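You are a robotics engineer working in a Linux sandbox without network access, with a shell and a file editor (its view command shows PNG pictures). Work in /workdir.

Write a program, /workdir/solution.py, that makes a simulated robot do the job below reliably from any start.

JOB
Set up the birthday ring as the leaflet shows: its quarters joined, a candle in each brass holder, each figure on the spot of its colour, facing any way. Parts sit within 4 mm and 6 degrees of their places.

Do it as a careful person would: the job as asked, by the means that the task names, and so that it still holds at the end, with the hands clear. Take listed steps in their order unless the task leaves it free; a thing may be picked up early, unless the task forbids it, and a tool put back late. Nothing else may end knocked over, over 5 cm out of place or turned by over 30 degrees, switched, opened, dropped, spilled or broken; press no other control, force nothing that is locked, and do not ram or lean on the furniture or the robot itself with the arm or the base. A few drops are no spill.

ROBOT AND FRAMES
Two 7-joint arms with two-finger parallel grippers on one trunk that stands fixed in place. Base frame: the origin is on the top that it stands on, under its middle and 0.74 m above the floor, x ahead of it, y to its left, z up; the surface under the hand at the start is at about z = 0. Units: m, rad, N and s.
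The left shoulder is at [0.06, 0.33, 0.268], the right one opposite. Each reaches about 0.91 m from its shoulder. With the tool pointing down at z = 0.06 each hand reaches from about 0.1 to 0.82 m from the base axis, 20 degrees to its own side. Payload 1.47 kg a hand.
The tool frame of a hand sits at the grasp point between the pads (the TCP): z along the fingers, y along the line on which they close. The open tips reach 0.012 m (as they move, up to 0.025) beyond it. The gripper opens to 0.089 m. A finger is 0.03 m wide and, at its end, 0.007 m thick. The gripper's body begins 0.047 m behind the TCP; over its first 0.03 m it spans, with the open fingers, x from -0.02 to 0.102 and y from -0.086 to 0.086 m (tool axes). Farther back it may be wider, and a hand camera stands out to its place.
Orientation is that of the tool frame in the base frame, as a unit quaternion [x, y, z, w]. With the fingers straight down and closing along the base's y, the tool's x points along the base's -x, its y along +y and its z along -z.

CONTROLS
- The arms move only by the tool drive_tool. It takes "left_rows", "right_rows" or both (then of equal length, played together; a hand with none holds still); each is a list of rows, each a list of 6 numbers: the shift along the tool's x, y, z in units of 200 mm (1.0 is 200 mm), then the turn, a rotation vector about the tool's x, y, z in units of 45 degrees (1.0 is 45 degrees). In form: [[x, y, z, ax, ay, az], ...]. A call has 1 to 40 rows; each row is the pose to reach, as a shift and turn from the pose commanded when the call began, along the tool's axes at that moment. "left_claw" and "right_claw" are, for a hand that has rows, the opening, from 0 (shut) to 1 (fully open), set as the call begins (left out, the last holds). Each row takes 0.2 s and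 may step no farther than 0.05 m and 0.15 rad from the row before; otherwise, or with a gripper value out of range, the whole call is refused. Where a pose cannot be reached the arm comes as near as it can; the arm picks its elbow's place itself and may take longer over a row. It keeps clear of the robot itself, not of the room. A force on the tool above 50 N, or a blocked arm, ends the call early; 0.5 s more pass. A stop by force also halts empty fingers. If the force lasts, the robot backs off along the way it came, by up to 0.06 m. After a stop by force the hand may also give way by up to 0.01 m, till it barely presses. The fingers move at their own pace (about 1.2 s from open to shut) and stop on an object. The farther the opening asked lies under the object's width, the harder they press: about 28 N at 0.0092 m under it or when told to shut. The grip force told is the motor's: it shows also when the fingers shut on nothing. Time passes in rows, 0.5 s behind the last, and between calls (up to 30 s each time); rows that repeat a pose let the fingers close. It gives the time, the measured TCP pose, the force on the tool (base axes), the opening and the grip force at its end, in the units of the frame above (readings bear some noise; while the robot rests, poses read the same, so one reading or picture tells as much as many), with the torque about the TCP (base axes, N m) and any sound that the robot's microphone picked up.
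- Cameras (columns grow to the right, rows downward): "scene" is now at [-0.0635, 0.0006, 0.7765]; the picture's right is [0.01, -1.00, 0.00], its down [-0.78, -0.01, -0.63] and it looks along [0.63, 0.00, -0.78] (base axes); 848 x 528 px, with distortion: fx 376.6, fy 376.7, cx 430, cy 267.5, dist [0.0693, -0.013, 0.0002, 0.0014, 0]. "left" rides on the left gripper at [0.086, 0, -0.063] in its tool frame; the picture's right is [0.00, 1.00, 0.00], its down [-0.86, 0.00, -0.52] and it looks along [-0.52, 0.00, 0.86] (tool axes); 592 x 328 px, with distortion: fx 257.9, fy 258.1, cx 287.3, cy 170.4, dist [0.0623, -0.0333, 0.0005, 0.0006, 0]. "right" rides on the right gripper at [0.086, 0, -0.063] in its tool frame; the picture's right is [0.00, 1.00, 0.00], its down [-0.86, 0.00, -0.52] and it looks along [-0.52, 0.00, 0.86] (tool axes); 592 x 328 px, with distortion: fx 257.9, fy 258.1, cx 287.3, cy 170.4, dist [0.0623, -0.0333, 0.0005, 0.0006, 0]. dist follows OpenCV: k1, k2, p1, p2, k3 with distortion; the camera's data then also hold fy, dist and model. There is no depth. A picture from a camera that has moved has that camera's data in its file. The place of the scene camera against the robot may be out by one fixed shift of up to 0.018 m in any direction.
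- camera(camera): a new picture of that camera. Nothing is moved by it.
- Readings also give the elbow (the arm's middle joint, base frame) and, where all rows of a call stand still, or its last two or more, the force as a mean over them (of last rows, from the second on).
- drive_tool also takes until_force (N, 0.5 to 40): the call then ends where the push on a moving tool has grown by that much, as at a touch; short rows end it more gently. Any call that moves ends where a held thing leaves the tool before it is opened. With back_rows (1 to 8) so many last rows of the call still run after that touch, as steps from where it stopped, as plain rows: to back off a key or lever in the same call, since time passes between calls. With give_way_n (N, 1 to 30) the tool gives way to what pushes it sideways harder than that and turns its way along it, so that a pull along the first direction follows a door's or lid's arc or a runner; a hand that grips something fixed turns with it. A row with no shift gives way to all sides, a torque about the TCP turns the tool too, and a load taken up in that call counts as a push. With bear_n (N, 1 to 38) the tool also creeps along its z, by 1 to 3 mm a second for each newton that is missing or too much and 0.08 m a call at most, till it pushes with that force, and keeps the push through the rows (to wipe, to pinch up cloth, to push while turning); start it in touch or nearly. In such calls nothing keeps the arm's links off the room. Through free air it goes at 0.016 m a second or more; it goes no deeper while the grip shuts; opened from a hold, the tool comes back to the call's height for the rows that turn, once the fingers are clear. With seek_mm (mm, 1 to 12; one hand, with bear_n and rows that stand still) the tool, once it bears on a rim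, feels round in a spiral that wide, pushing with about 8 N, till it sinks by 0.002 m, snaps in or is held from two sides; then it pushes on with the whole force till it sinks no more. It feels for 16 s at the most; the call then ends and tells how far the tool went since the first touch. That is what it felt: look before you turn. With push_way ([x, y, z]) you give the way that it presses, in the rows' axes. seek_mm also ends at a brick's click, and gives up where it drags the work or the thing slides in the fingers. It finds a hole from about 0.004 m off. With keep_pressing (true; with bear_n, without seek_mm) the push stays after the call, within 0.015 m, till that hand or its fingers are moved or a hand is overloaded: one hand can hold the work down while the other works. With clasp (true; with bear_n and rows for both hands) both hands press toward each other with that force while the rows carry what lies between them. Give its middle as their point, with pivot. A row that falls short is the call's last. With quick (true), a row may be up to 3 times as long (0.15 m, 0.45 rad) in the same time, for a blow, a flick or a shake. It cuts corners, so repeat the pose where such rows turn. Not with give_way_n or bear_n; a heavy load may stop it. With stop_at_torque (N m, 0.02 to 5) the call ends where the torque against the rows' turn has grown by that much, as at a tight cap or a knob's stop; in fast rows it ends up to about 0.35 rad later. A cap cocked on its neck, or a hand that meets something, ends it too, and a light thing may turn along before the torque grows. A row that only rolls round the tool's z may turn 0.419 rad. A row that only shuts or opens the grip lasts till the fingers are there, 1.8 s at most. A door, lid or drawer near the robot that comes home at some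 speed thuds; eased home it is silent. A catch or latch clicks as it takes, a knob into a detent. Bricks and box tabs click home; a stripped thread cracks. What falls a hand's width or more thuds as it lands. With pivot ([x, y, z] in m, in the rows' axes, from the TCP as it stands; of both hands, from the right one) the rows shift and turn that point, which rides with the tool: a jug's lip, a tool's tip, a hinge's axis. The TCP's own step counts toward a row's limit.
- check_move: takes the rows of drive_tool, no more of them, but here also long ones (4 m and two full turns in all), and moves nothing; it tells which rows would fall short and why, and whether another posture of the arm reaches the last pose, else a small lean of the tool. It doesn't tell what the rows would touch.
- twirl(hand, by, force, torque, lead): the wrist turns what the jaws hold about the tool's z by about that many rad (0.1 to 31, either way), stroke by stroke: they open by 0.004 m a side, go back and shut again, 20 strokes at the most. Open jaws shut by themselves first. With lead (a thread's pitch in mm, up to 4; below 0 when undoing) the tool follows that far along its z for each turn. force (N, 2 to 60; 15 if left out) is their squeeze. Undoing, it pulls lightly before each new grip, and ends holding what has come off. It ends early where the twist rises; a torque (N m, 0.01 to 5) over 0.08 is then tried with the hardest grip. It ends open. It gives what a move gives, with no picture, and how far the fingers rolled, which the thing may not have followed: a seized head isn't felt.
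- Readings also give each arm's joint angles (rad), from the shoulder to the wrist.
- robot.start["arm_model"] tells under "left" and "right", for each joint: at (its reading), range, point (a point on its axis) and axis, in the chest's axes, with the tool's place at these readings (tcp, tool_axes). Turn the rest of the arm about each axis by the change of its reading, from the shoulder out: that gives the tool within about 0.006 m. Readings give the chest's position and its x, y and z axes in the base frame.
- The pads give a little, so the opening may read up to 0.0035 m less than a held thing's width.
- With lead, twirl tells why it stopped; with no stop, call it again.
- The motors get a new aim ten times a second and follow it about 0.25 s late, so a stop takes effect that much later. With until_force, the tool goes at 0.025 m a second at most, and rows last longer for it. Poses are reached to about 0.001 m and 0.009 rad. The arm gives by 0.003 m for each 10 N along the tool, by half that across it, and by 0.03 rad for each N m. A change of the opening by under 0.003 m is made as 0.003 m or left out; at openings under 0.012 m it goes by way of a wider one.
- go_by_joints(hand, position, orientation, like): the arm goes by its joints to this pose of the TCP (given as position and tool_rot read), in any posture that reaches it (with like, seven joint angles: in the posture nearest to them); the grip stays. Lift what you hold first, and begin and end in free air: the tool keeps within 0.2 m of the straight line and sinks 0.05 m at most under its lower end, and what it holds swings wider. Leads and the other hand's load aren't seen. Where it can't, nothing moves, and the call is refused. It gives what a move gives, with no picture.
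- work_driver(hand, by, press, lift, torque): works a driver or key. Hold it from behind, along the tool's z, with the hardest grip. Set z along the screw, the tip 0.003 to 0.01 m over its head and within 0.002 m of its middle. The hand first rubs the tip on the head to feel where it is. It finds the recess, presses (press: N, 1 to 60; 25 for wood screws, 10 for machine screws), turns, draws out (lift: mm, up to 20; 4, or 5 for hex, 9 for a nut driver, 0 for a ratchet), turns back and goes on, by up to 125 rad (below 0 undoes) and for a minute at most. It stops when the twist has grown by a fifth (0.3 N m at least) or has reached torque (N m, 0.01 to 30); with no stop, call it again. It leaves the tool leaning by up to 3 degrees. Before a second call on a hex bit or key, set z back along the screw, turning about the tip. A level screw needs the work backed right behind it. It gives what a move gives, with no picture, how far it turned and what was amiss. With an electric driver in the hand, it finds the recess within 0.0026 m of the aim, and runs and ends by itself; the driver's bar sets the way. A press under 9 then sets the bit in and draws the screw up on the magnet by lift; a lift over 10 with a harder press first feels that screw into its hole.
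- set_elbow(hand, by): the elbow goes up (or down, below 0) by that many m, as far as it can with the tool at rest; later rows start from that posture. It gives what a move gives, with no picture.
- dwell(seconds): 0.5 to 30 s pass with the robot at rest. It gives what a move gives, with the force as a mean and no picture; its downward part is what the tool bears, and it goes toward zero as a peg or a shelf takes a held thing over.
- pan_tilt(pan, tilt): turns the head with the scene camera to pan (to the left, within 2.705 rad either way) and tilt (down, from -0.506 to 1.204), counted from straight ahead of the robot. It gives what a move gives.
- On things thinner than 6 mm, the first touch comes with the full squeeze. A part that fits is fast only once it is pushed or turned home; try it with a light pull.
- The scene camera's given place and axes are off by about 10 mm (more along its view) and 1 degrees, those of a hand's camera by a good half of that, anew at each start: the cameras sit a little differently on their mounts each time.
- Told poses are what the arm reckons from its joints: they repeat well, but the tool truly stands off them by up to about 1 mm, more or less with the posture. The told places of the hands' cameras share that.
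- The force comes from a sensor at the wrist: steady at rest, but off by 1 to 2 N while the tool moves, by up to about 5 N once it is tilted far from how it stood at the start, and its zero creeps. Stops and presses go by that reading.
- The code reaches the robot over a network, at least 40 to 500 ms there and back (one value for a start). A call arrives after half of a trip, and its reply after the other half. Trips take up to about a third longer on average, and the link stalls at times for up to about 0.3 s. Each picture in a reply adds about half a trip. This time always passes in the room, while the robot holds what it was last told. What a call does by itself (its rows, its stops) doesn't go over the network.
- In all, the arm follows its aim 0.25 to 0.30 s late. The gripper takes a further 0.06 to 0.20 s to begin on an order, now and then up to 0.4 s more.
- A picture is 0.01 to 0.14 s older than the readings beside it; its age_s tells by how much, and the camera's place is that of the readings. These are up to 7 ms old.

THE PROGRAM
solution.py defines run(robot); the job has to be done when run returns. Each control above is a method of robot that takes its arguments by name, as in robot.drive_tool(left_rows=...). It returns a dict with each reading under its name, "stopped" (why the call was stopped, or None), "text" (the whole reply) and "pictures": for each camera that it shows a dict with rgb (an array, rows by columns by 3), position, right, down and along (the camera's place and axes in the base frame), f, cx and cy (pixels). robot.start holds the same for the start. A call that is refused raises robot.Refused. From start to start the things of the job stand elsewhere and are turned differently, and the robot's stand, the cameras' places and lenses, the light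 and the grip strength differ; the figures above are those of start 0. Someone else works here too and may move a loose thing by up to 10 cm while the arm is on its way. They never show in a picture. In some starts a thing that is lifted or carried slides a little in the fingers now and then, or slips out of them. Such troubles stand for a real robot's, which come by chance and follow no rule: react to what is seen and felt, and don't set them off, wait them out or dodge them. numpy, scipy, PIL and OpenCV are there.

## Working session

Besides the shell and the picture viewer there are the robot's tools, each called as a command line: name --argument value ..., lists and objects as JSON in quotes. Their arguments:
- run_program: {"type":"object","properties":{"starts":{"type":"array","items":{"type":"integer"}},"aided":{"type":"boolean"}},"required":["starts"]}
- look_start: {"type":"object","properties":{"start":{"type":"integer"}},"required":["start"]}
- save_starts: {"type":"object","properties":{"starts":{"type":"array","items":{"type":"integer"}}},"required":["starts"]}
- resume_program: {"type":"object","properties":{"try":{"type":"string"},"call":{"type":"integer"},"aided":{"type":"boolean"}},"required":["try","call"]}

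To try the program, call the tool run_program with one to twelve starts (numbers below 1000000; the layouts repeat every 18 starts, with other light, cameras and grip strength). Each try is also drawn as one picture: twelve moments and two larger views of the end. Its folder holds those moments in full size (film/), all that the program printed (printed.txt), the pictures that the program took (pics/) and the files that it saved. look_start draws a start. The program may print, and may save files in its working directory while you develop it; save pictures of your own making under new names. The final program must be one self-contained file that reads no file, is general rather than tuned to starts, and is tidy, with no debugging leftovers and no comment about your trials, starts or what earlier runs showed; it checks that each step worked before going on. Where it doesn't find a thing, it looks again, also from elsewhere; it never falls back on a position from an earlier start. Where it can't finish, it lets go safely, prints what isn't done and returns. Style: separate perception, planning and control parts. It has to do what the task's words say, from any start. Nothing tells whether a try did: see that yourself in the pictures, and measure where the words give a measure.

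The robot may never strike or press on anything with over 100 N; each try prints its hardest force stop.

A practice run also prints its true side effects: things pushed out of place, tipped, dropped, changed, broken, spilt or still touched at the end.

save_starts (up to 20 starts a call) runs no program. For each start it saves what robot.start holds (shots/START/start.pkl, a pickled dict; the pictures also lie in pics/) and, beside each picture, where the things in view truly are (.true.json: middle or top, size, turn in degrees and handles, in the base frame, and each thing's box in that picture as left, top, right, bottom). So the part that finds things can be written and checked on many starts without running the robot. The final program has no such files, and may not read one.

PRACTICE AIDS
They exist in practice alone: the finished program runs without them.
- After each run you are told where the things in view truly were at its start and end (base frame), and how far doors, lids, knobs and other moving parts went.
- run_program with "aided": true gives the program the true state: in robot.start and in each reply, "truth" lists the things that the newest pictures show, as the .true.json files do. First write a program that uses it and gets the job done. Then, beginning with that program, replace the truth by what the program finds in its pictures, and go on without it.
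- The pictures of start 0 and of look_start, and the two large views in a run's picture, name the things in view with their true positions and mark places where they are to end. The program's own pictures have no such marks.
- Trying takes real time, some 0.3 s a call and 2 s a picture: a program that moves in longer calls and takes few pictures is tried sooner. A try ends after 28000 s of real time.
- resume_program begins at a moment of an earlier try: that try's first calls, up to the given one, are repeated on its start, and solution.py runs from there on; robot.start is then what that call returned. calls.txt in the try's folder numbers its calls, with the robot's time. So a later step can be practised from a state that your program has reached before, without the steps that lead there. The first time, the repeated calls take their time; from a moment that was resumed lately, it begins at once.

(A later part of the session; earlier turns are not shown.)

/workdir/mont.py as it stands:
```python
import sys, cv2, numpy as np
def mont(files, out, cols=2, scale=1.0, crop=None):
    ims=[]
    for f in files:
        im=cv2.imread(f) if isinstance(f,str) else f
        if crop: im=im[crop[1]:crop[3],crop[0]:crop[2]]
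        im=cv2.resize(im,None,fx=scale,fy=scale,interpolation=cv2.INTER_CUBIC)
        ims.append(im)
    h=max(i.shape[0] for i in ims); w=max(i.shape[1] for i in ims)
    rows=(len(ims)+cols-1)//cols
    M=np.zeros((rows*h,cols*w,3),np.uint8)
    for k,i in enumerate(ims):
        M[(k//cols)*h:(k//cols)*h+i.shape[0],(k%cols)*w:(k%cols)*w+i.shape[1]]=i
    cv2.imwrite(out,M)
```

View /workdir/v/a.png

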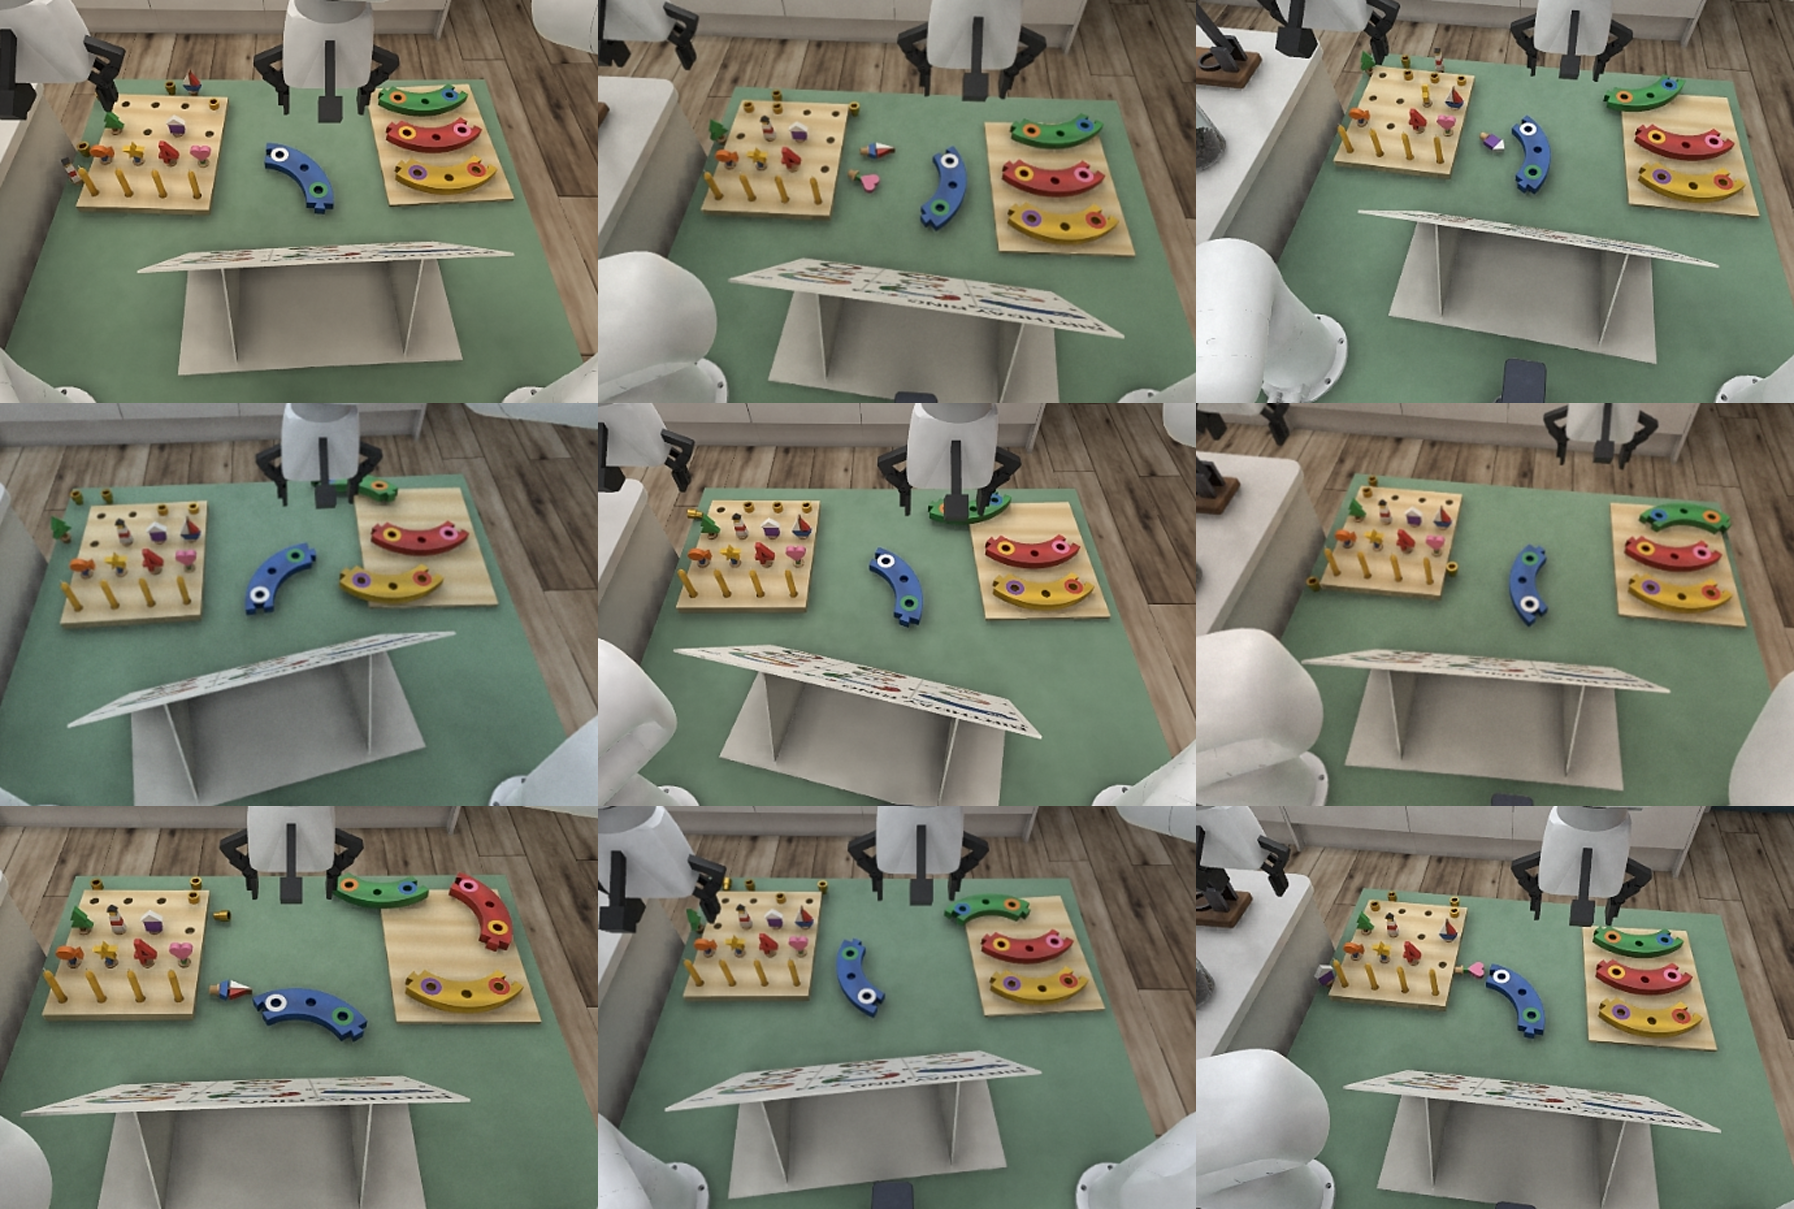

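View /workdir/v/b.png

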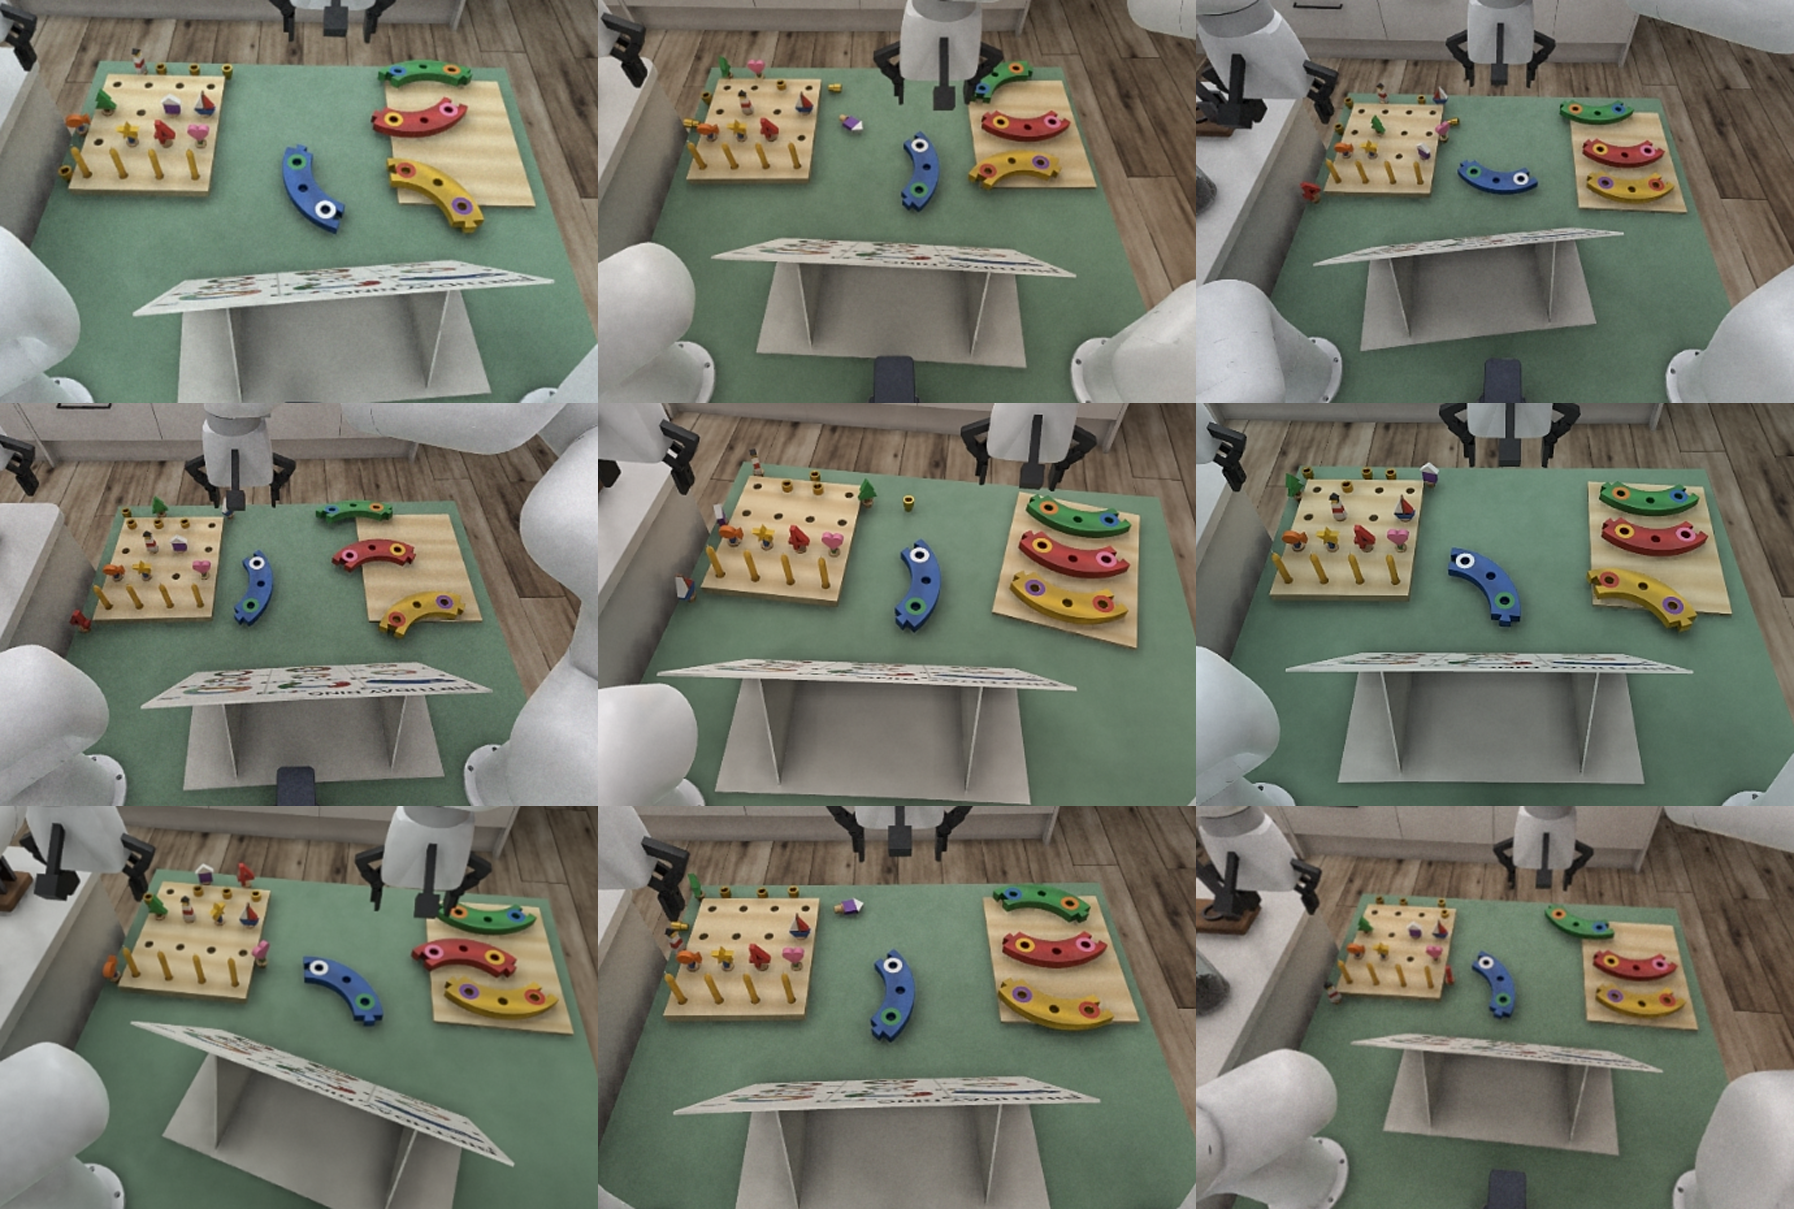

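View /workdir/v/c.png

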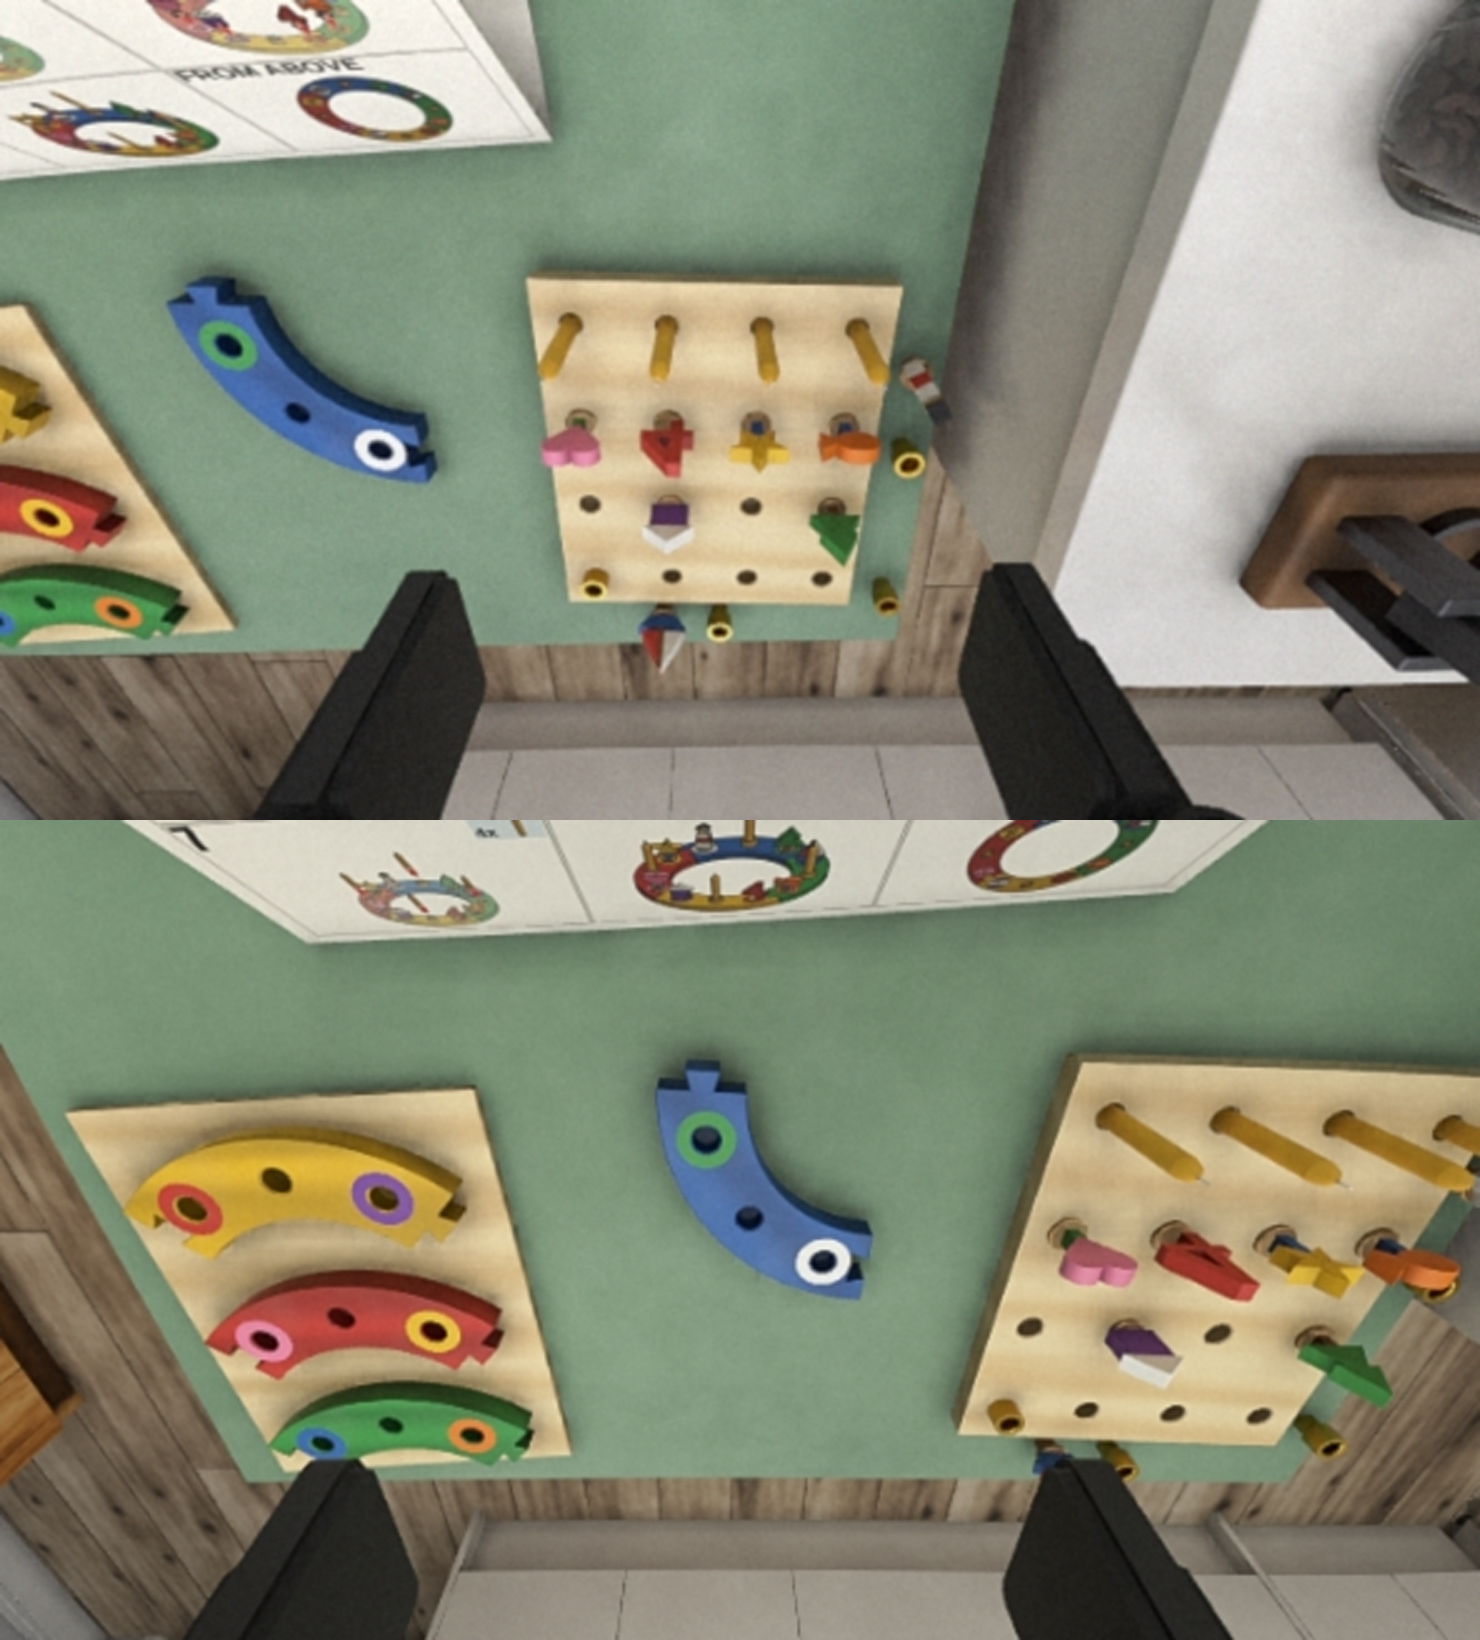

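```bash
cd /workdir; python3 - <<'E'
import json,pickle
for s in range(18):
    T={}
    for c in ['scene','left','right']:
        for t in json.load(open(f'/workdir/shots/{s}/pics/000_{c}.true.json'))['things']:
            T[(t['name'],tuple(t['centre']))]=t
    d=pickle.load(open(f'shots/{s}/start.pkl','rb'))
    print('start',s,d['left_position'],d['right_position'], d['arm_model']['left']['point'][0], d['text'].split('chest position')[1][:30].split('\n')[0])
    o=[]
    for k in sorted(T):
        t=T[k]
        n=t['name'].replace('wooden ','').replace(' ring quarter','').replace('brass candle ','').replace('beeswax ','')
        if 'quarter' in t['name'] and (n=='blue' or t['tilt'] or abs(t['foot_top_z'][0]-.009)>.001): o.append(f"{n}{t['centre']} y{t['yaw']:.0f} t{t['tilt']}")
        elif 'quarter' not in t['name'] and (t['tilt'] or t['foot_top_z'][0]<0.003): o.append(f"{n}{t['centre']}"+(f" y{t['yaw']:.0f} t{t['tilt']}" if t['tilt'] else ''))
    print('    ','; '.join(o))
E
```

```text
start 0 [0.3683, 0.2806, 0.3423] [0.3903, -0.0315, 0.3144] [0.06, 0.33, 0.0] : [0.0001, -0.0001, 0.2679]
     blue[0.49, -0.002, 0.01] y-138 t0; holder[0.544, 0.416, 0.015]; holder[0.686, 0.417, 0.015]; holder[0.714, 0.277, 0.015]; lighthouse[0.478, 0.415, 0.038]; sailing boat[0.711, 0.228, 0.036]
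start 1 [0.4553, 0.4, 0.3062] [0.3891, -0.0454, 0.3391] [0.06, 0.33, 0.0] : [-0.0001, 0.0002, 0.2681]
     blue[0.452, -0.045, 0.01] y170 t0; holder[0.637, 0.153, 0.015]; holder[0.666, 0.329, 0.015]; sailing boat[0.532, 0.094, 0.009] y11 t95
start 2 [0.3686, 0.2794, 0.3516] [0.4625, -0.0179, 0.2682] [0.06, 0.33, 0.0] : [0.0, -0.0001, 0.2679]
     blue[0.488, 0.021, 0.01] y-170 t0; holder[0.717, 0.341, 0.015]; lighthouse[0.708, 0.256, 0.038]
start 3 [0.3921, 0.3856, 0.3491] [0.4584, -0.0621, 0.2518] [0.06, 0.33, 0.0] : [0.0, -0.0, 0.268]
     blue[0.487, 0.004, 0.01] y-39 t0; holder[0.712, 0.353, 0.015]; holder[0.712, 0.414, 0.015]; green[0.716, -0.167, 0.019] y-108 t12
start 4 [0.4864, 0.3714, 0.2709] [0.3865, -0.0632, 0.3257] [0.06, 0.33, 0.0] : [0.0002, 0.0001, 0.2679]
     blue[0.479, -0.006, 0.01] y-156 t0; holder[0.665, 0.432, 0.01] y-177 t77
start 5 [0.4856, 0.4449, 0.3207] [0.5549, -0.0835, 0.27] [0.06, 0.33, 0.0] : [0.0, 0.0, 0.2681]
     blue[0.474, 0.0, 0.01] y3 t0; holder[0.419, 0.414, 0.015]; holder[0.484, 0.154, 0.015]; holder[0.716, 0.379, 0.015]
start 6 [0.4786, 0.4349, 0.311] [0.4626, 0.0066, 0.2589] [0.06, 0.33, 0.0] : [0.0002, -0.0002, 0.268]
     blue[0.429, -0.02, 0.01] y-104 t0; holder[0.641, 0.139, 0.01] y173 t77; holder[0.711, 0.381, 0.015]; holder[0.715, 0.193, 0.015]; green[0.696, -0.156, 0.019] y79 t5; sailing boat[0.471, 0.11, 0.009] y1 t95
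start 7 [0.3619, 0.2889, 0.3155] [0.3904, -0.0304, 0.3311] [0.06, 0.33, 0.0] : [-0.0001, -0.0001, 0.268]
     blue[0.464, 0.072, 0.01] y20 t0; holder[0.71, 0.163, 0.015]; holder[0.713, 0.33, 0.015]; holder[0.721, 0.387, 0.01] y130 t77
start 8 [0.4452, 0.4607, 0.2813] [0.3897, -0.0438, 0.3315] [0.06, 0.33, 0.0] : [0.0001, -0.0001, 0.2679]
     blue[0.463, 0.03, 0.01] y-142 t0; holder[0.67, 0.192, 0.02] y-101 t2; holder[0.712, 0.199, 0.015]; holder[0.714, 0.35, 0.015]
start 9 [0.4846, 0.4467, 0.2526] [0.4619, -0.0241, 0.3359] [0.06, 0.33, 0.0] : [-0.0001, -0.0001, 0.268]
     blue[0.435, -0.007, 0.01] y27 t0; holder[0.451, 0.414, 0.015]; holder[0.715, 0.163, 0.015]; holder[0.715, 0.23, 0.015]; holder[0.715, 0.298, 0.015]; green[0.72, -0.24, 0.017] y-86 t11; fish[0.554, 0.417, 0.026]; lighthouse[0.714, 0.338, 0.038]
start 10 [0.3684, 0.3822, 0.3428] [0.3871, -0.0596, 0.2921] [0.06, 0.33, 0.0] : [0.0001, -0.0, 0.268]
     blue[0.446, -0.057, 0.01] y177 t0; holder[0.57, 0.433, 0.01] y-137 t77; holder[0.638, 0.415, 0.015]; holder[0.679, 0.134, 0.01] y-3 t90
start 11 [0.3395, 0.3141, 0.3518] [0.4622, 0.0136, 0.3202] [0.06, 0.33, 0.0] : [0.0, -0.0, 0.268]
     blue[0.471, 0.018, 0.01] y81 t0; holder[0.607, 0.419, 0.015]; holder[0.647, 0.137, 0.01] y169 t77; holder[0.701, 0.418, 0.015]; holder[0.716, 0.227, 0.015]; lighthouse[0.716, 0.328, 0.038]; number four[0.406, 0.418, 0.036]; sailing boat[0.713, 0.176, 0.036]
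start 12 [0.453, 0.4608, 0.304] [0.4561, 0.0776, 0.2687] [0.06, 0.33, 0.0] : [-0.0001, -0.0, 0.2679]
     blue[0.45, 0.081, 0.01] y176 t0; holder[0.665, 0.402, 0.015]; green[0.662, -0.154, 0.019] y-88 t14; number four[0.357, 0.415, 0.036]; sailing boat[0.664, 0.154, 0.036]
start 13 [0.3994, 0.3831, 0.2926] [0.51, -0.0932, 0.2513] [0.06, 0.33, 0.0] : [-0.0, -0.0, 0.2681]
     blue[0.481, 0.034, 0.01] y-178 t0; holder[0.663, 0.073, 0.015]; holder[0.711, 0.27, 0.015]; lighthouse[0.716, 0.39, 0.038]; sailing boat[0.405, 0.418, 0.036]
start 14 [0.4463, 0.4175, 0.2641] [0.4628, -0.0005, 0.2998] [0.06, 0.33, 0.0] : [-0.0001, 0.0001, 0.2681]
     blue[0.454, 0.036, 0.01] y-139 t0; holder[0.713, 0.236, 0.015]; holder[0.715, 0.406, 0.015]; holder[0.716, 0.285, 0.015]
start 15 [0.4131, 0.3386, 0.2783] [0.4547, -0.0866, 0.2578] [0.06, 0.33, 0.0] : [0.0, -0.0001, 0.2681]
     blue[0.473, -0.002, 0.01] y-127 t0; holder[0.641, 0.414, 0.015]; fish[0.443, 0.418, 0.026]; number four[0.716, 0.222, 0.036]
start 16 [0.3513, 0.3016, 0.3491] [0.4626, 0.0034, 0.3387] [0.06, 0.33, 0.0] : [-0.0, 0.0, 0.2678]
     blue[0.469, 0.016, 0.01] y178 t0; holder[0.631, 0.433, 0.01] y41 t77; holder[0.711, 0.284, 0.015]; holder[0.714, 0.36, 0.015]; holder[0.715, 0.221, 0.015]; lighthouse[0.566, 0.414, 0.038]
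start 17 [0.4075, 0.3944, 0.3033] [0.527, -0.0314, 0.2757] [0.06, 0.33, 0.0] : [-0.0, -0.0001, 0.2679]
     blue[0.476, 0.047, 0.01] y-155 t0; holder[0.711, 0.31, 0.015]; holder[0.712, 0.374, 0.015]; holder[0.715, 0.208, 0.015]; green[0.668, -0.152, 0.018] y63 t5; lighthouse[0.404, 0.396, 0.038]; number four[0.473, 0.152, 0.036]
```

```bash
cd /workdir; cat > solution.py <<'E'
import numpy as np, pickle
from scipy.spatial.transform import Rotation as Rot

def pose(r,h):
    return np.array(r[h+'_position']), Rot.from_quat(r[h+'_tool_rot']).as_matrix()

def down(yaw, pitch=0):
    return (Rot.from_euler('z',yaw,degrees=True)*Rot.from_quat([0,1,0,0])*Rot.from_euler('y',pitch,degrees=True)).as_matrix()

def run(robot):
    st={h:pose(robot.start,h) for h in ('left','right')}
    def move(h,p,R,claw=None):
        p0,R0=st[h]; p=np.array(p,float)
        d=R0.T@(p-p0); w=Rot.from_matrix(R0.T@R).as_rotvec()
        n=int(max(1,np.ceil(max(np.linalg.norm(d)/0.04,np.linalg.norm(w)/0.13))))
        rows=[list(d*k/n/0.2)+list(w*k/n/(np.pi/4)) for k in range(1,n+1)]
        kw={h+'_rows':rows}
        if claw is not None: kw[h+'_claw']=claw
        r=robot.drive_tool(**kw)
        st[h]=(p,R)
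        print(r['text']); print(list(r.keys()), list(r.get('pictures',{}).keys()))
        return r
    move('right',[0.47,0.0,0.30],down(0,20))
    robot.camera(camera='right')
    move('right',[0.42,0.0,0.20],down(0,50))
    robot.camera(camera='right')
    move('right',[0.38,0.08,0.17],down(0,60))
    robot.camera(camera='right')
    move('right',[0.38,-0.08,0.17],down(0,60))
    r=robot.camera(camera='right')
    print(r['text'], list(r.keys()))
E
```

```text
(no output)
```

run_program --starts '[0]'

```text
start 0: the program ran to its end; ended at 9 s after 8 calls; force stops 0; side effects: none; picture: runs/002_start0/film.png
truly, at the start (base frame, m): blue ring quarter middle [0.49, -0.002, 0.01], turned -138.0 degrees; green ring quarter middle [0.677, -0.265, 0.019], turned 94.0 degrees; yellow ring quarter middle [0.482, -0.277, 0.019], turned 94.0 degrees; red ring quarter middle [0.579, -0.271, 0.019], turned 94.0 degrees; brass candle holder middle [0.657, 0.177, 0.021], turned 88.0 degrees; beeswax candle middle [0.435, 0.185, 0.05], turned 88.0 degrees; brass candle holder middle [0.714, 0.277, 0.015], turned -156.0 degrees; beeswax candle middle [0.437, 0.247, 0.05], turned 88.0 degrees; brass candle holder middle [0.544, 0.416, 0.015], turned 75.0 degrees; beeswax candle middle [0.44, 0.309, 0.05], turned 88.0 degrees; brass candle holder middle [0.686, 0.417, 0.015], turned -70.0 degrees; beeswax candle middle [0.442, 0.371, 0.05], turned 88.0 degrees; wooden number four middle [0.511, 0.244, 0.042], turned 88.0 degrees; wooden sailing boat middle [0.711, 0.228, 0.036], turned 83.0 degrees; wooden fish middle [0.516, 0.368, 0.032], turned 88.0 degrees; wooden lighthouse middle [0.478, 0.415, 0.038], turned -149.0 degrees
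truly, at the end (base frame, m): blue ring quarter middle [0.49, -0.002, 0.01], turned -138.0 degrees; green ring quarter middle [0.677, -0.265, 0.019], turned 94.0 degrees; yellow ring quarter middle [0.482, -0.277, 0.019], turned 94.0 degrees; red ring quarter middle [0.579, -0.271, 0.019], turned 94.0 degrees; brass candle holder middle [0.657, 0.177, 0.021], turned 88.0 degrees; beeswax candle middle [0.435, 0.185, 0.05], turned 88.0 degrees; brass candle holder middle [0.714, 0.277, 0.015], turned -156.0 degrees; beeswax candle middle [0.437, 0.247, 0.05], turned 88.0 degrees; brass candle holder middle [0.544, 0.416, 0.015], turned 75.0 degrees; beeswax candle middle [0.44, 0.309, 0.05], turned 88.0 degrees; brass candle holder middle [0.686, 0.417, 0.015], turned -70.0 degrees; beeswax candle middle [0.442, 0.371, 0.05], turned 88.0 degrees; wooden number four middle [0.511, 0.244, 0.042], turned 88.0 degrees; wooden sailing boat middle [0.711, 0.228, 0.036], turned 83.0 degrees; wooden fish middle [0.516, 0.368, 0.032], turned 88.0 degrees; wooden lighthouse middle [0.478, 0.415, 0.038], turned -149.0 degrees
]
left_tool_rot: [0.0, 1.0, 0.001, 0.001]
left_ft_force: [0.1, 0.1, 0.0]
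left_moment: [-0.01, 0.01, 0.0]
left_finger_gap: 0.0888
left_grip_force: 0.1
left_joint angles: [0.841, -0.66, -0.471, 2.218, -0.284, 1.531, -2.67]
left_elbow: [-0.0169, 0.4521, 0.528]
right_position: [0.3798, 0.0805, 0.1704]
right_tool_rot: [0.001, 0.866, 0.0, -0.5]
right_ft_force: [0.2, -0.1, 0.6]
right_moment: [0.03, -0.06, -0.03]
right_finger_gap: 0.0888
right_grip_force: 0.1
right_joint angles: [0.532, 0.981, 0.185, 0.953, 0.508, 2.042, -2.4]
right_elbow: [0.2901, -0.183, 0.3882]
right joints allow a turn about the tool's z of: [5.585, -0.698]
chest position: [0.0001, -0.0001, 0.2679]
chest axes: [[1.0, 0.0, 0.0], [0.0, 1.0, 0.0], [0.0, 0.0, 1.0]]
head pan, tilt: [0.007, 0.895]
['stopped', 'text', 'time_s', 'left_position', 'left_tool_rot', 'left_ft_force', 'left_moment', 'left_finger_gap', 'left_grip_force', 'left_joint angles', 'left_elbow', 'right_position', 'right_tool_rot', 'right_ft_force', 'right_moment', 'right_finger_gap', 'right_grip_force', 'right_joint angles', 'right_elbow', "right joints allow a turn about the tool's z of", 'chest position', 'chest axes', 'head pan, tilt', 'pictures'] []
time_s: 8.1
left_position: [0.3683, 0.2805, 0.3423]
left_tool_rot: [0.0, 1.0, 0.001, 0.001]
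left_ft_force: [0.4, 0.0, 0.1]
left_moment: [0.0, 0.05, 0.0]
left_finger_gap: 0.0888
left_grip_force: 0.1
left_joint angles: [0.843, -0.66, -0.471, 2.217, -0.284, 1.531, -2.67]
left_elbow: [-0.0169, 0.4521, 0.528]
right_position: [0.3802, -0.0805, 0.1703]
right_tool_rot: [-0.001, 0.866, 0.001, -0.501]
right_ft_force: [-0.2, -0.1, 0.4]
right_moment: [0.0, -0.06, -0.02]
right_finger_gap: 0.0888
right_grip_force: 0.1
right_joint angles: [0.361, 0.632, 0.073, 1.511, 0.37, 1.969, -2.735]
right_elbow: [0.26, -0.25, 0.4739]
right joints allow a turn about the tool's z of: [6.283, -0.349]
chest position: [0.0001, -0.0001, 0.2679]
chest axes: [[1.0, -0.0001, 0.0], [0.0001, 1.0, 0.0], [0.0, 0.0, 1.0]]
head pan, tilt: [0.007, 0.895]
['stopped', 'text', 'time_s', 'left_position', 'left_tool_rot', 'left_ft_force', 'left_moment', 'left_finger_gap', 'left_grip_force', 'left_joint angles', 'left_elbow', 'right_position', 'right_tool_rot', 'right_ft_force', 'right_moment', 'right_finger_gap', 'right_grip_force', 'right_joint angles', 'right_elbow', "right joints allow a turn about the tool's z of", 'chest position', 'chest axes', 'head pan, tilt', 'pictures'] []
taken ['stopped', 'text', 'taken', 'pictures']
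```

```bash
cd /workdir; ls -R runs/002_start0; cat runs/002_start0/calls.txt; python3 -c "
from mont import *
import glob
mont(sorted(glob.glob('runs/002_start0/pics/*right.png'))[-4:],'v/a.png',2,1.6)"
```

```text
runs/002_start0:
calls.txt
film
film.png
pics
printed.txt
solution.py

runs/002_start0/film:
00_0s.png
01_0s.png
02_0s.png
03_6s.png
04_6s.png
05_6s.png
06_6s.png
07_6s.png
08_6s.png
09_9s.png
10_9s.png
11_9s.png

runs/002_start0/pics:
000_left.json
000_left.png
000_right.json
000_right.png
000_scene.json
000_scene.png
002_right.json
002_right.png
004_right.json
004_right.png
007_right.json
007_right.png
009_right.json
009_right.png
1 1.4 s drive_tool
2 1.7 s camera
3 3.9 s drive_tool
4 4.2 s camera
5 5.9 s drive_tool
6 6.2 s camera
7 8.1 s drive_tool
8 8.4 s camera
```

View /workdir/v/a.png

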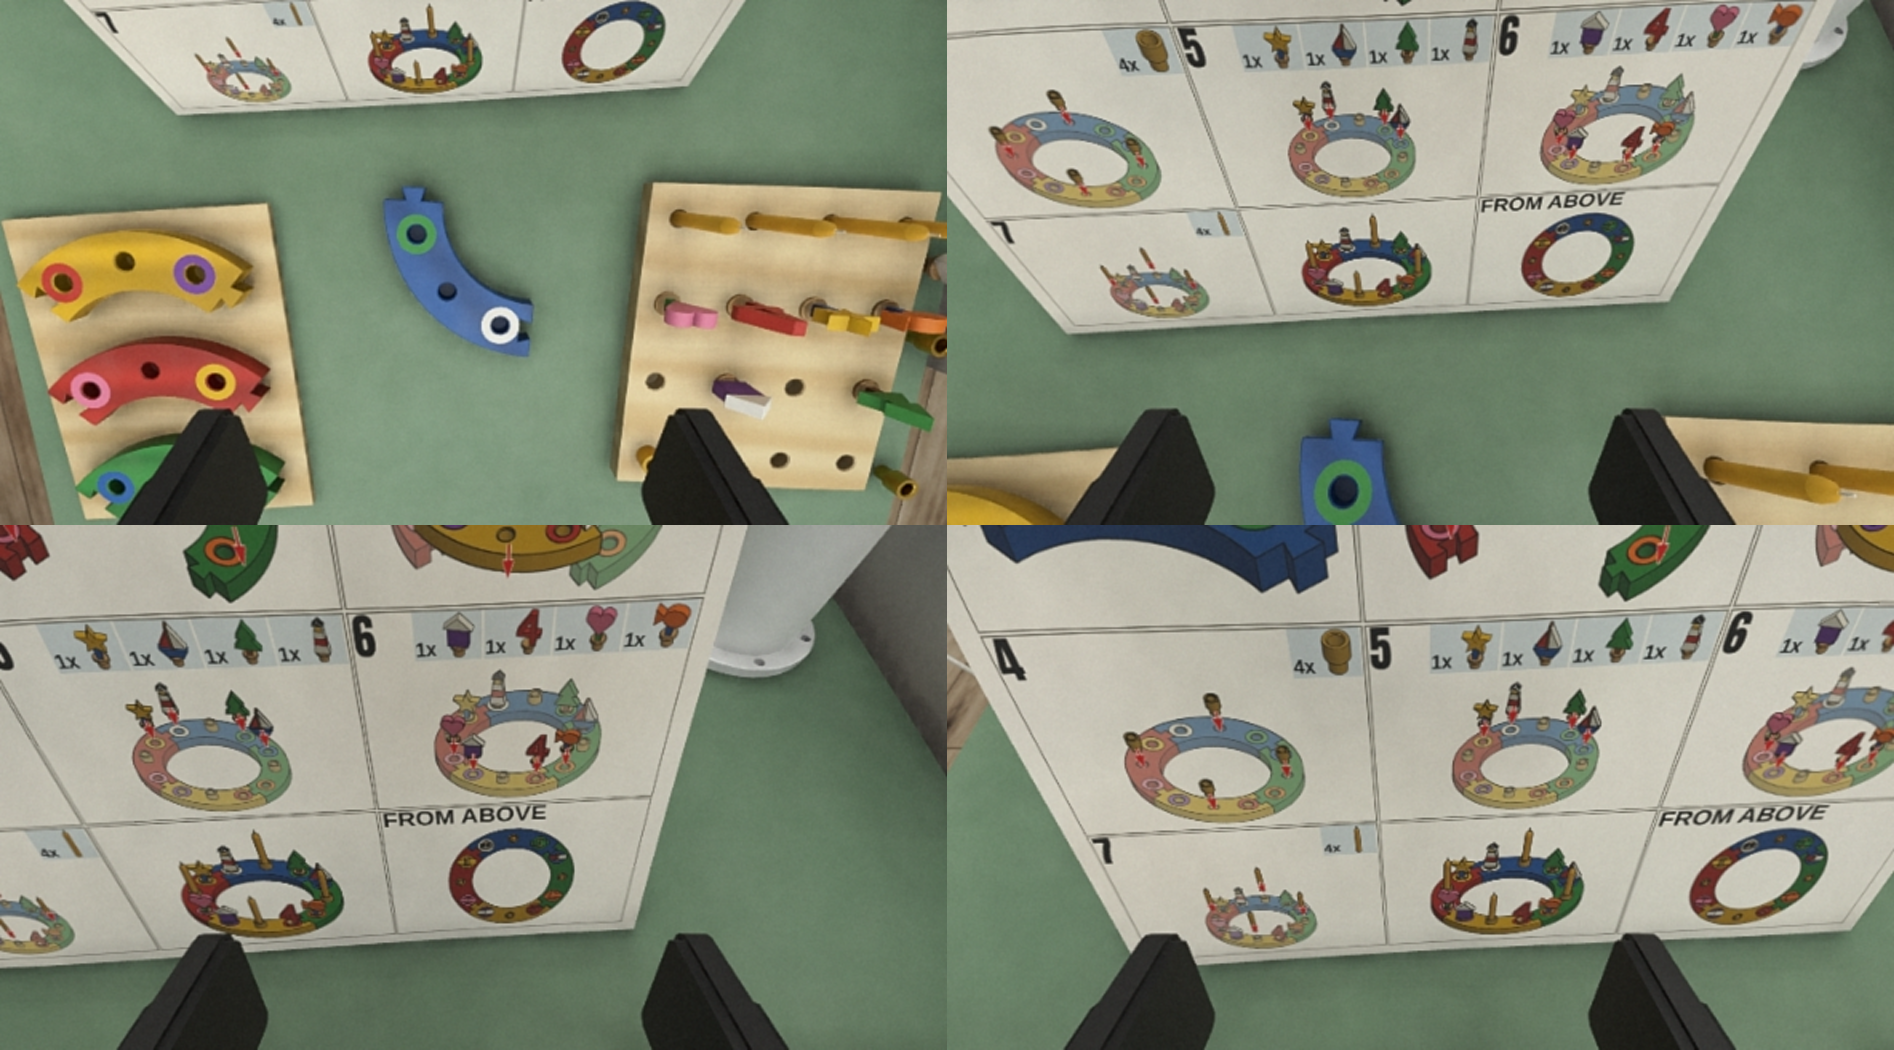

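View /workdir/runs/002_start0/film.png

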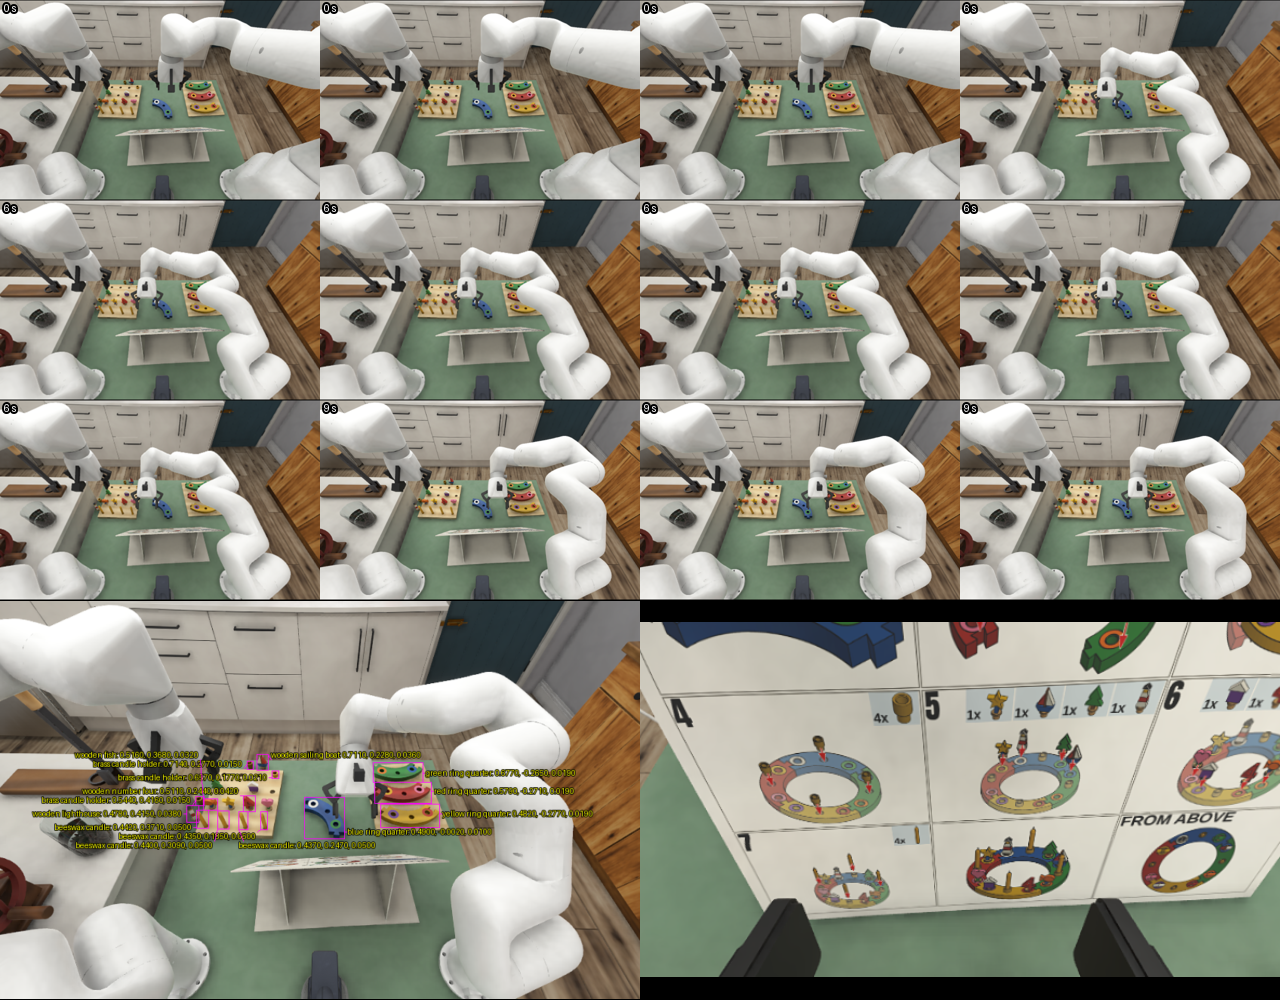

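```bash
cd /workdir; cat > solution.py <<'E'
import numpy as np, pickle
from scipy.spatial.transform import Rotation as Rot

def pose(r,h):
    return np.array(r[h+'_position']), Rot.from_quat(r[h+'_tool_rot']).as_matrix()

def down(yaw, pitch=0):
    return (Rot.from_euler('z',yaw,degrees=True)*Rot.from_quat([0,1,0,0])*Rot.from_euler('y',pitch,degrees=True)).as_matrix()

def run(robot):
    st={h:pose(robot.start,h) for h in ('left','right')}
    log=[]
    def move(h,p,R,claw=None):
        p0,R0=st[h]; p=np.array(p,float)
        d=R0.T@(p-p0); w=Rot.from_matrix(R0.T@R).as_rotvec()
        n=int(max(1,np.ceil(max(np.linalg.norm(d)/0.04,np.linalg.norm(w)/0.13))))
        rows=[list(d*k/n/0.2)+list(w*k/n/(np.pi/4)) for k in range(1,n+1)]
        kw={h+'_rows':rows}
        if claw is not None: kw[h+'_claw']=claw
        r=robot.drive_tool(**kw)
        st[h]=(p,R)
        c=robot.camera(camera=h)
        log.append((r,c))
        return r
    move('right',[0.42,0.0,0.32],down(0,55))
    move('right',[0.40,0.0,0.26],down(0,70))
    move('right',[0.50,0.0,0.20],down(0,30))
    move('right',[0.47,0.0,0.10],down(0,30))
    move('right',[0.47,0.0,0.08],down(0,0))
    move('right',[0.47,-0.27,0.12],down(0,30))
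    move('right',[0.55,-0.27,0.12],down(0,30))
    move('right',[0.55,-0.27,0.3],down(0,0))
    move('left',[0.50,0.28,0.20],down(0,30))
    move('left',[0.50,0.22,0.13],down(0,0))
    move('left',[0.50,0.34,0.13],down(0,0))
    move('left',[0.60,0.34,0.12],down(0,0))
    move('left',[0.68,0.23,0.11],down(0,0))
    move('left',[0.68,0.20,0.11],down(0,-20))
    pickle.dump(log,open('log.pkl','wb'))
    print([t['name'] for t in log[-3][1]['truth']] if isinstance(log[-3][1]['truth'],list) else log[-3][1]['truth'])
    print(log[-3][1]['truth'])
E
```

```text
(no output)
```

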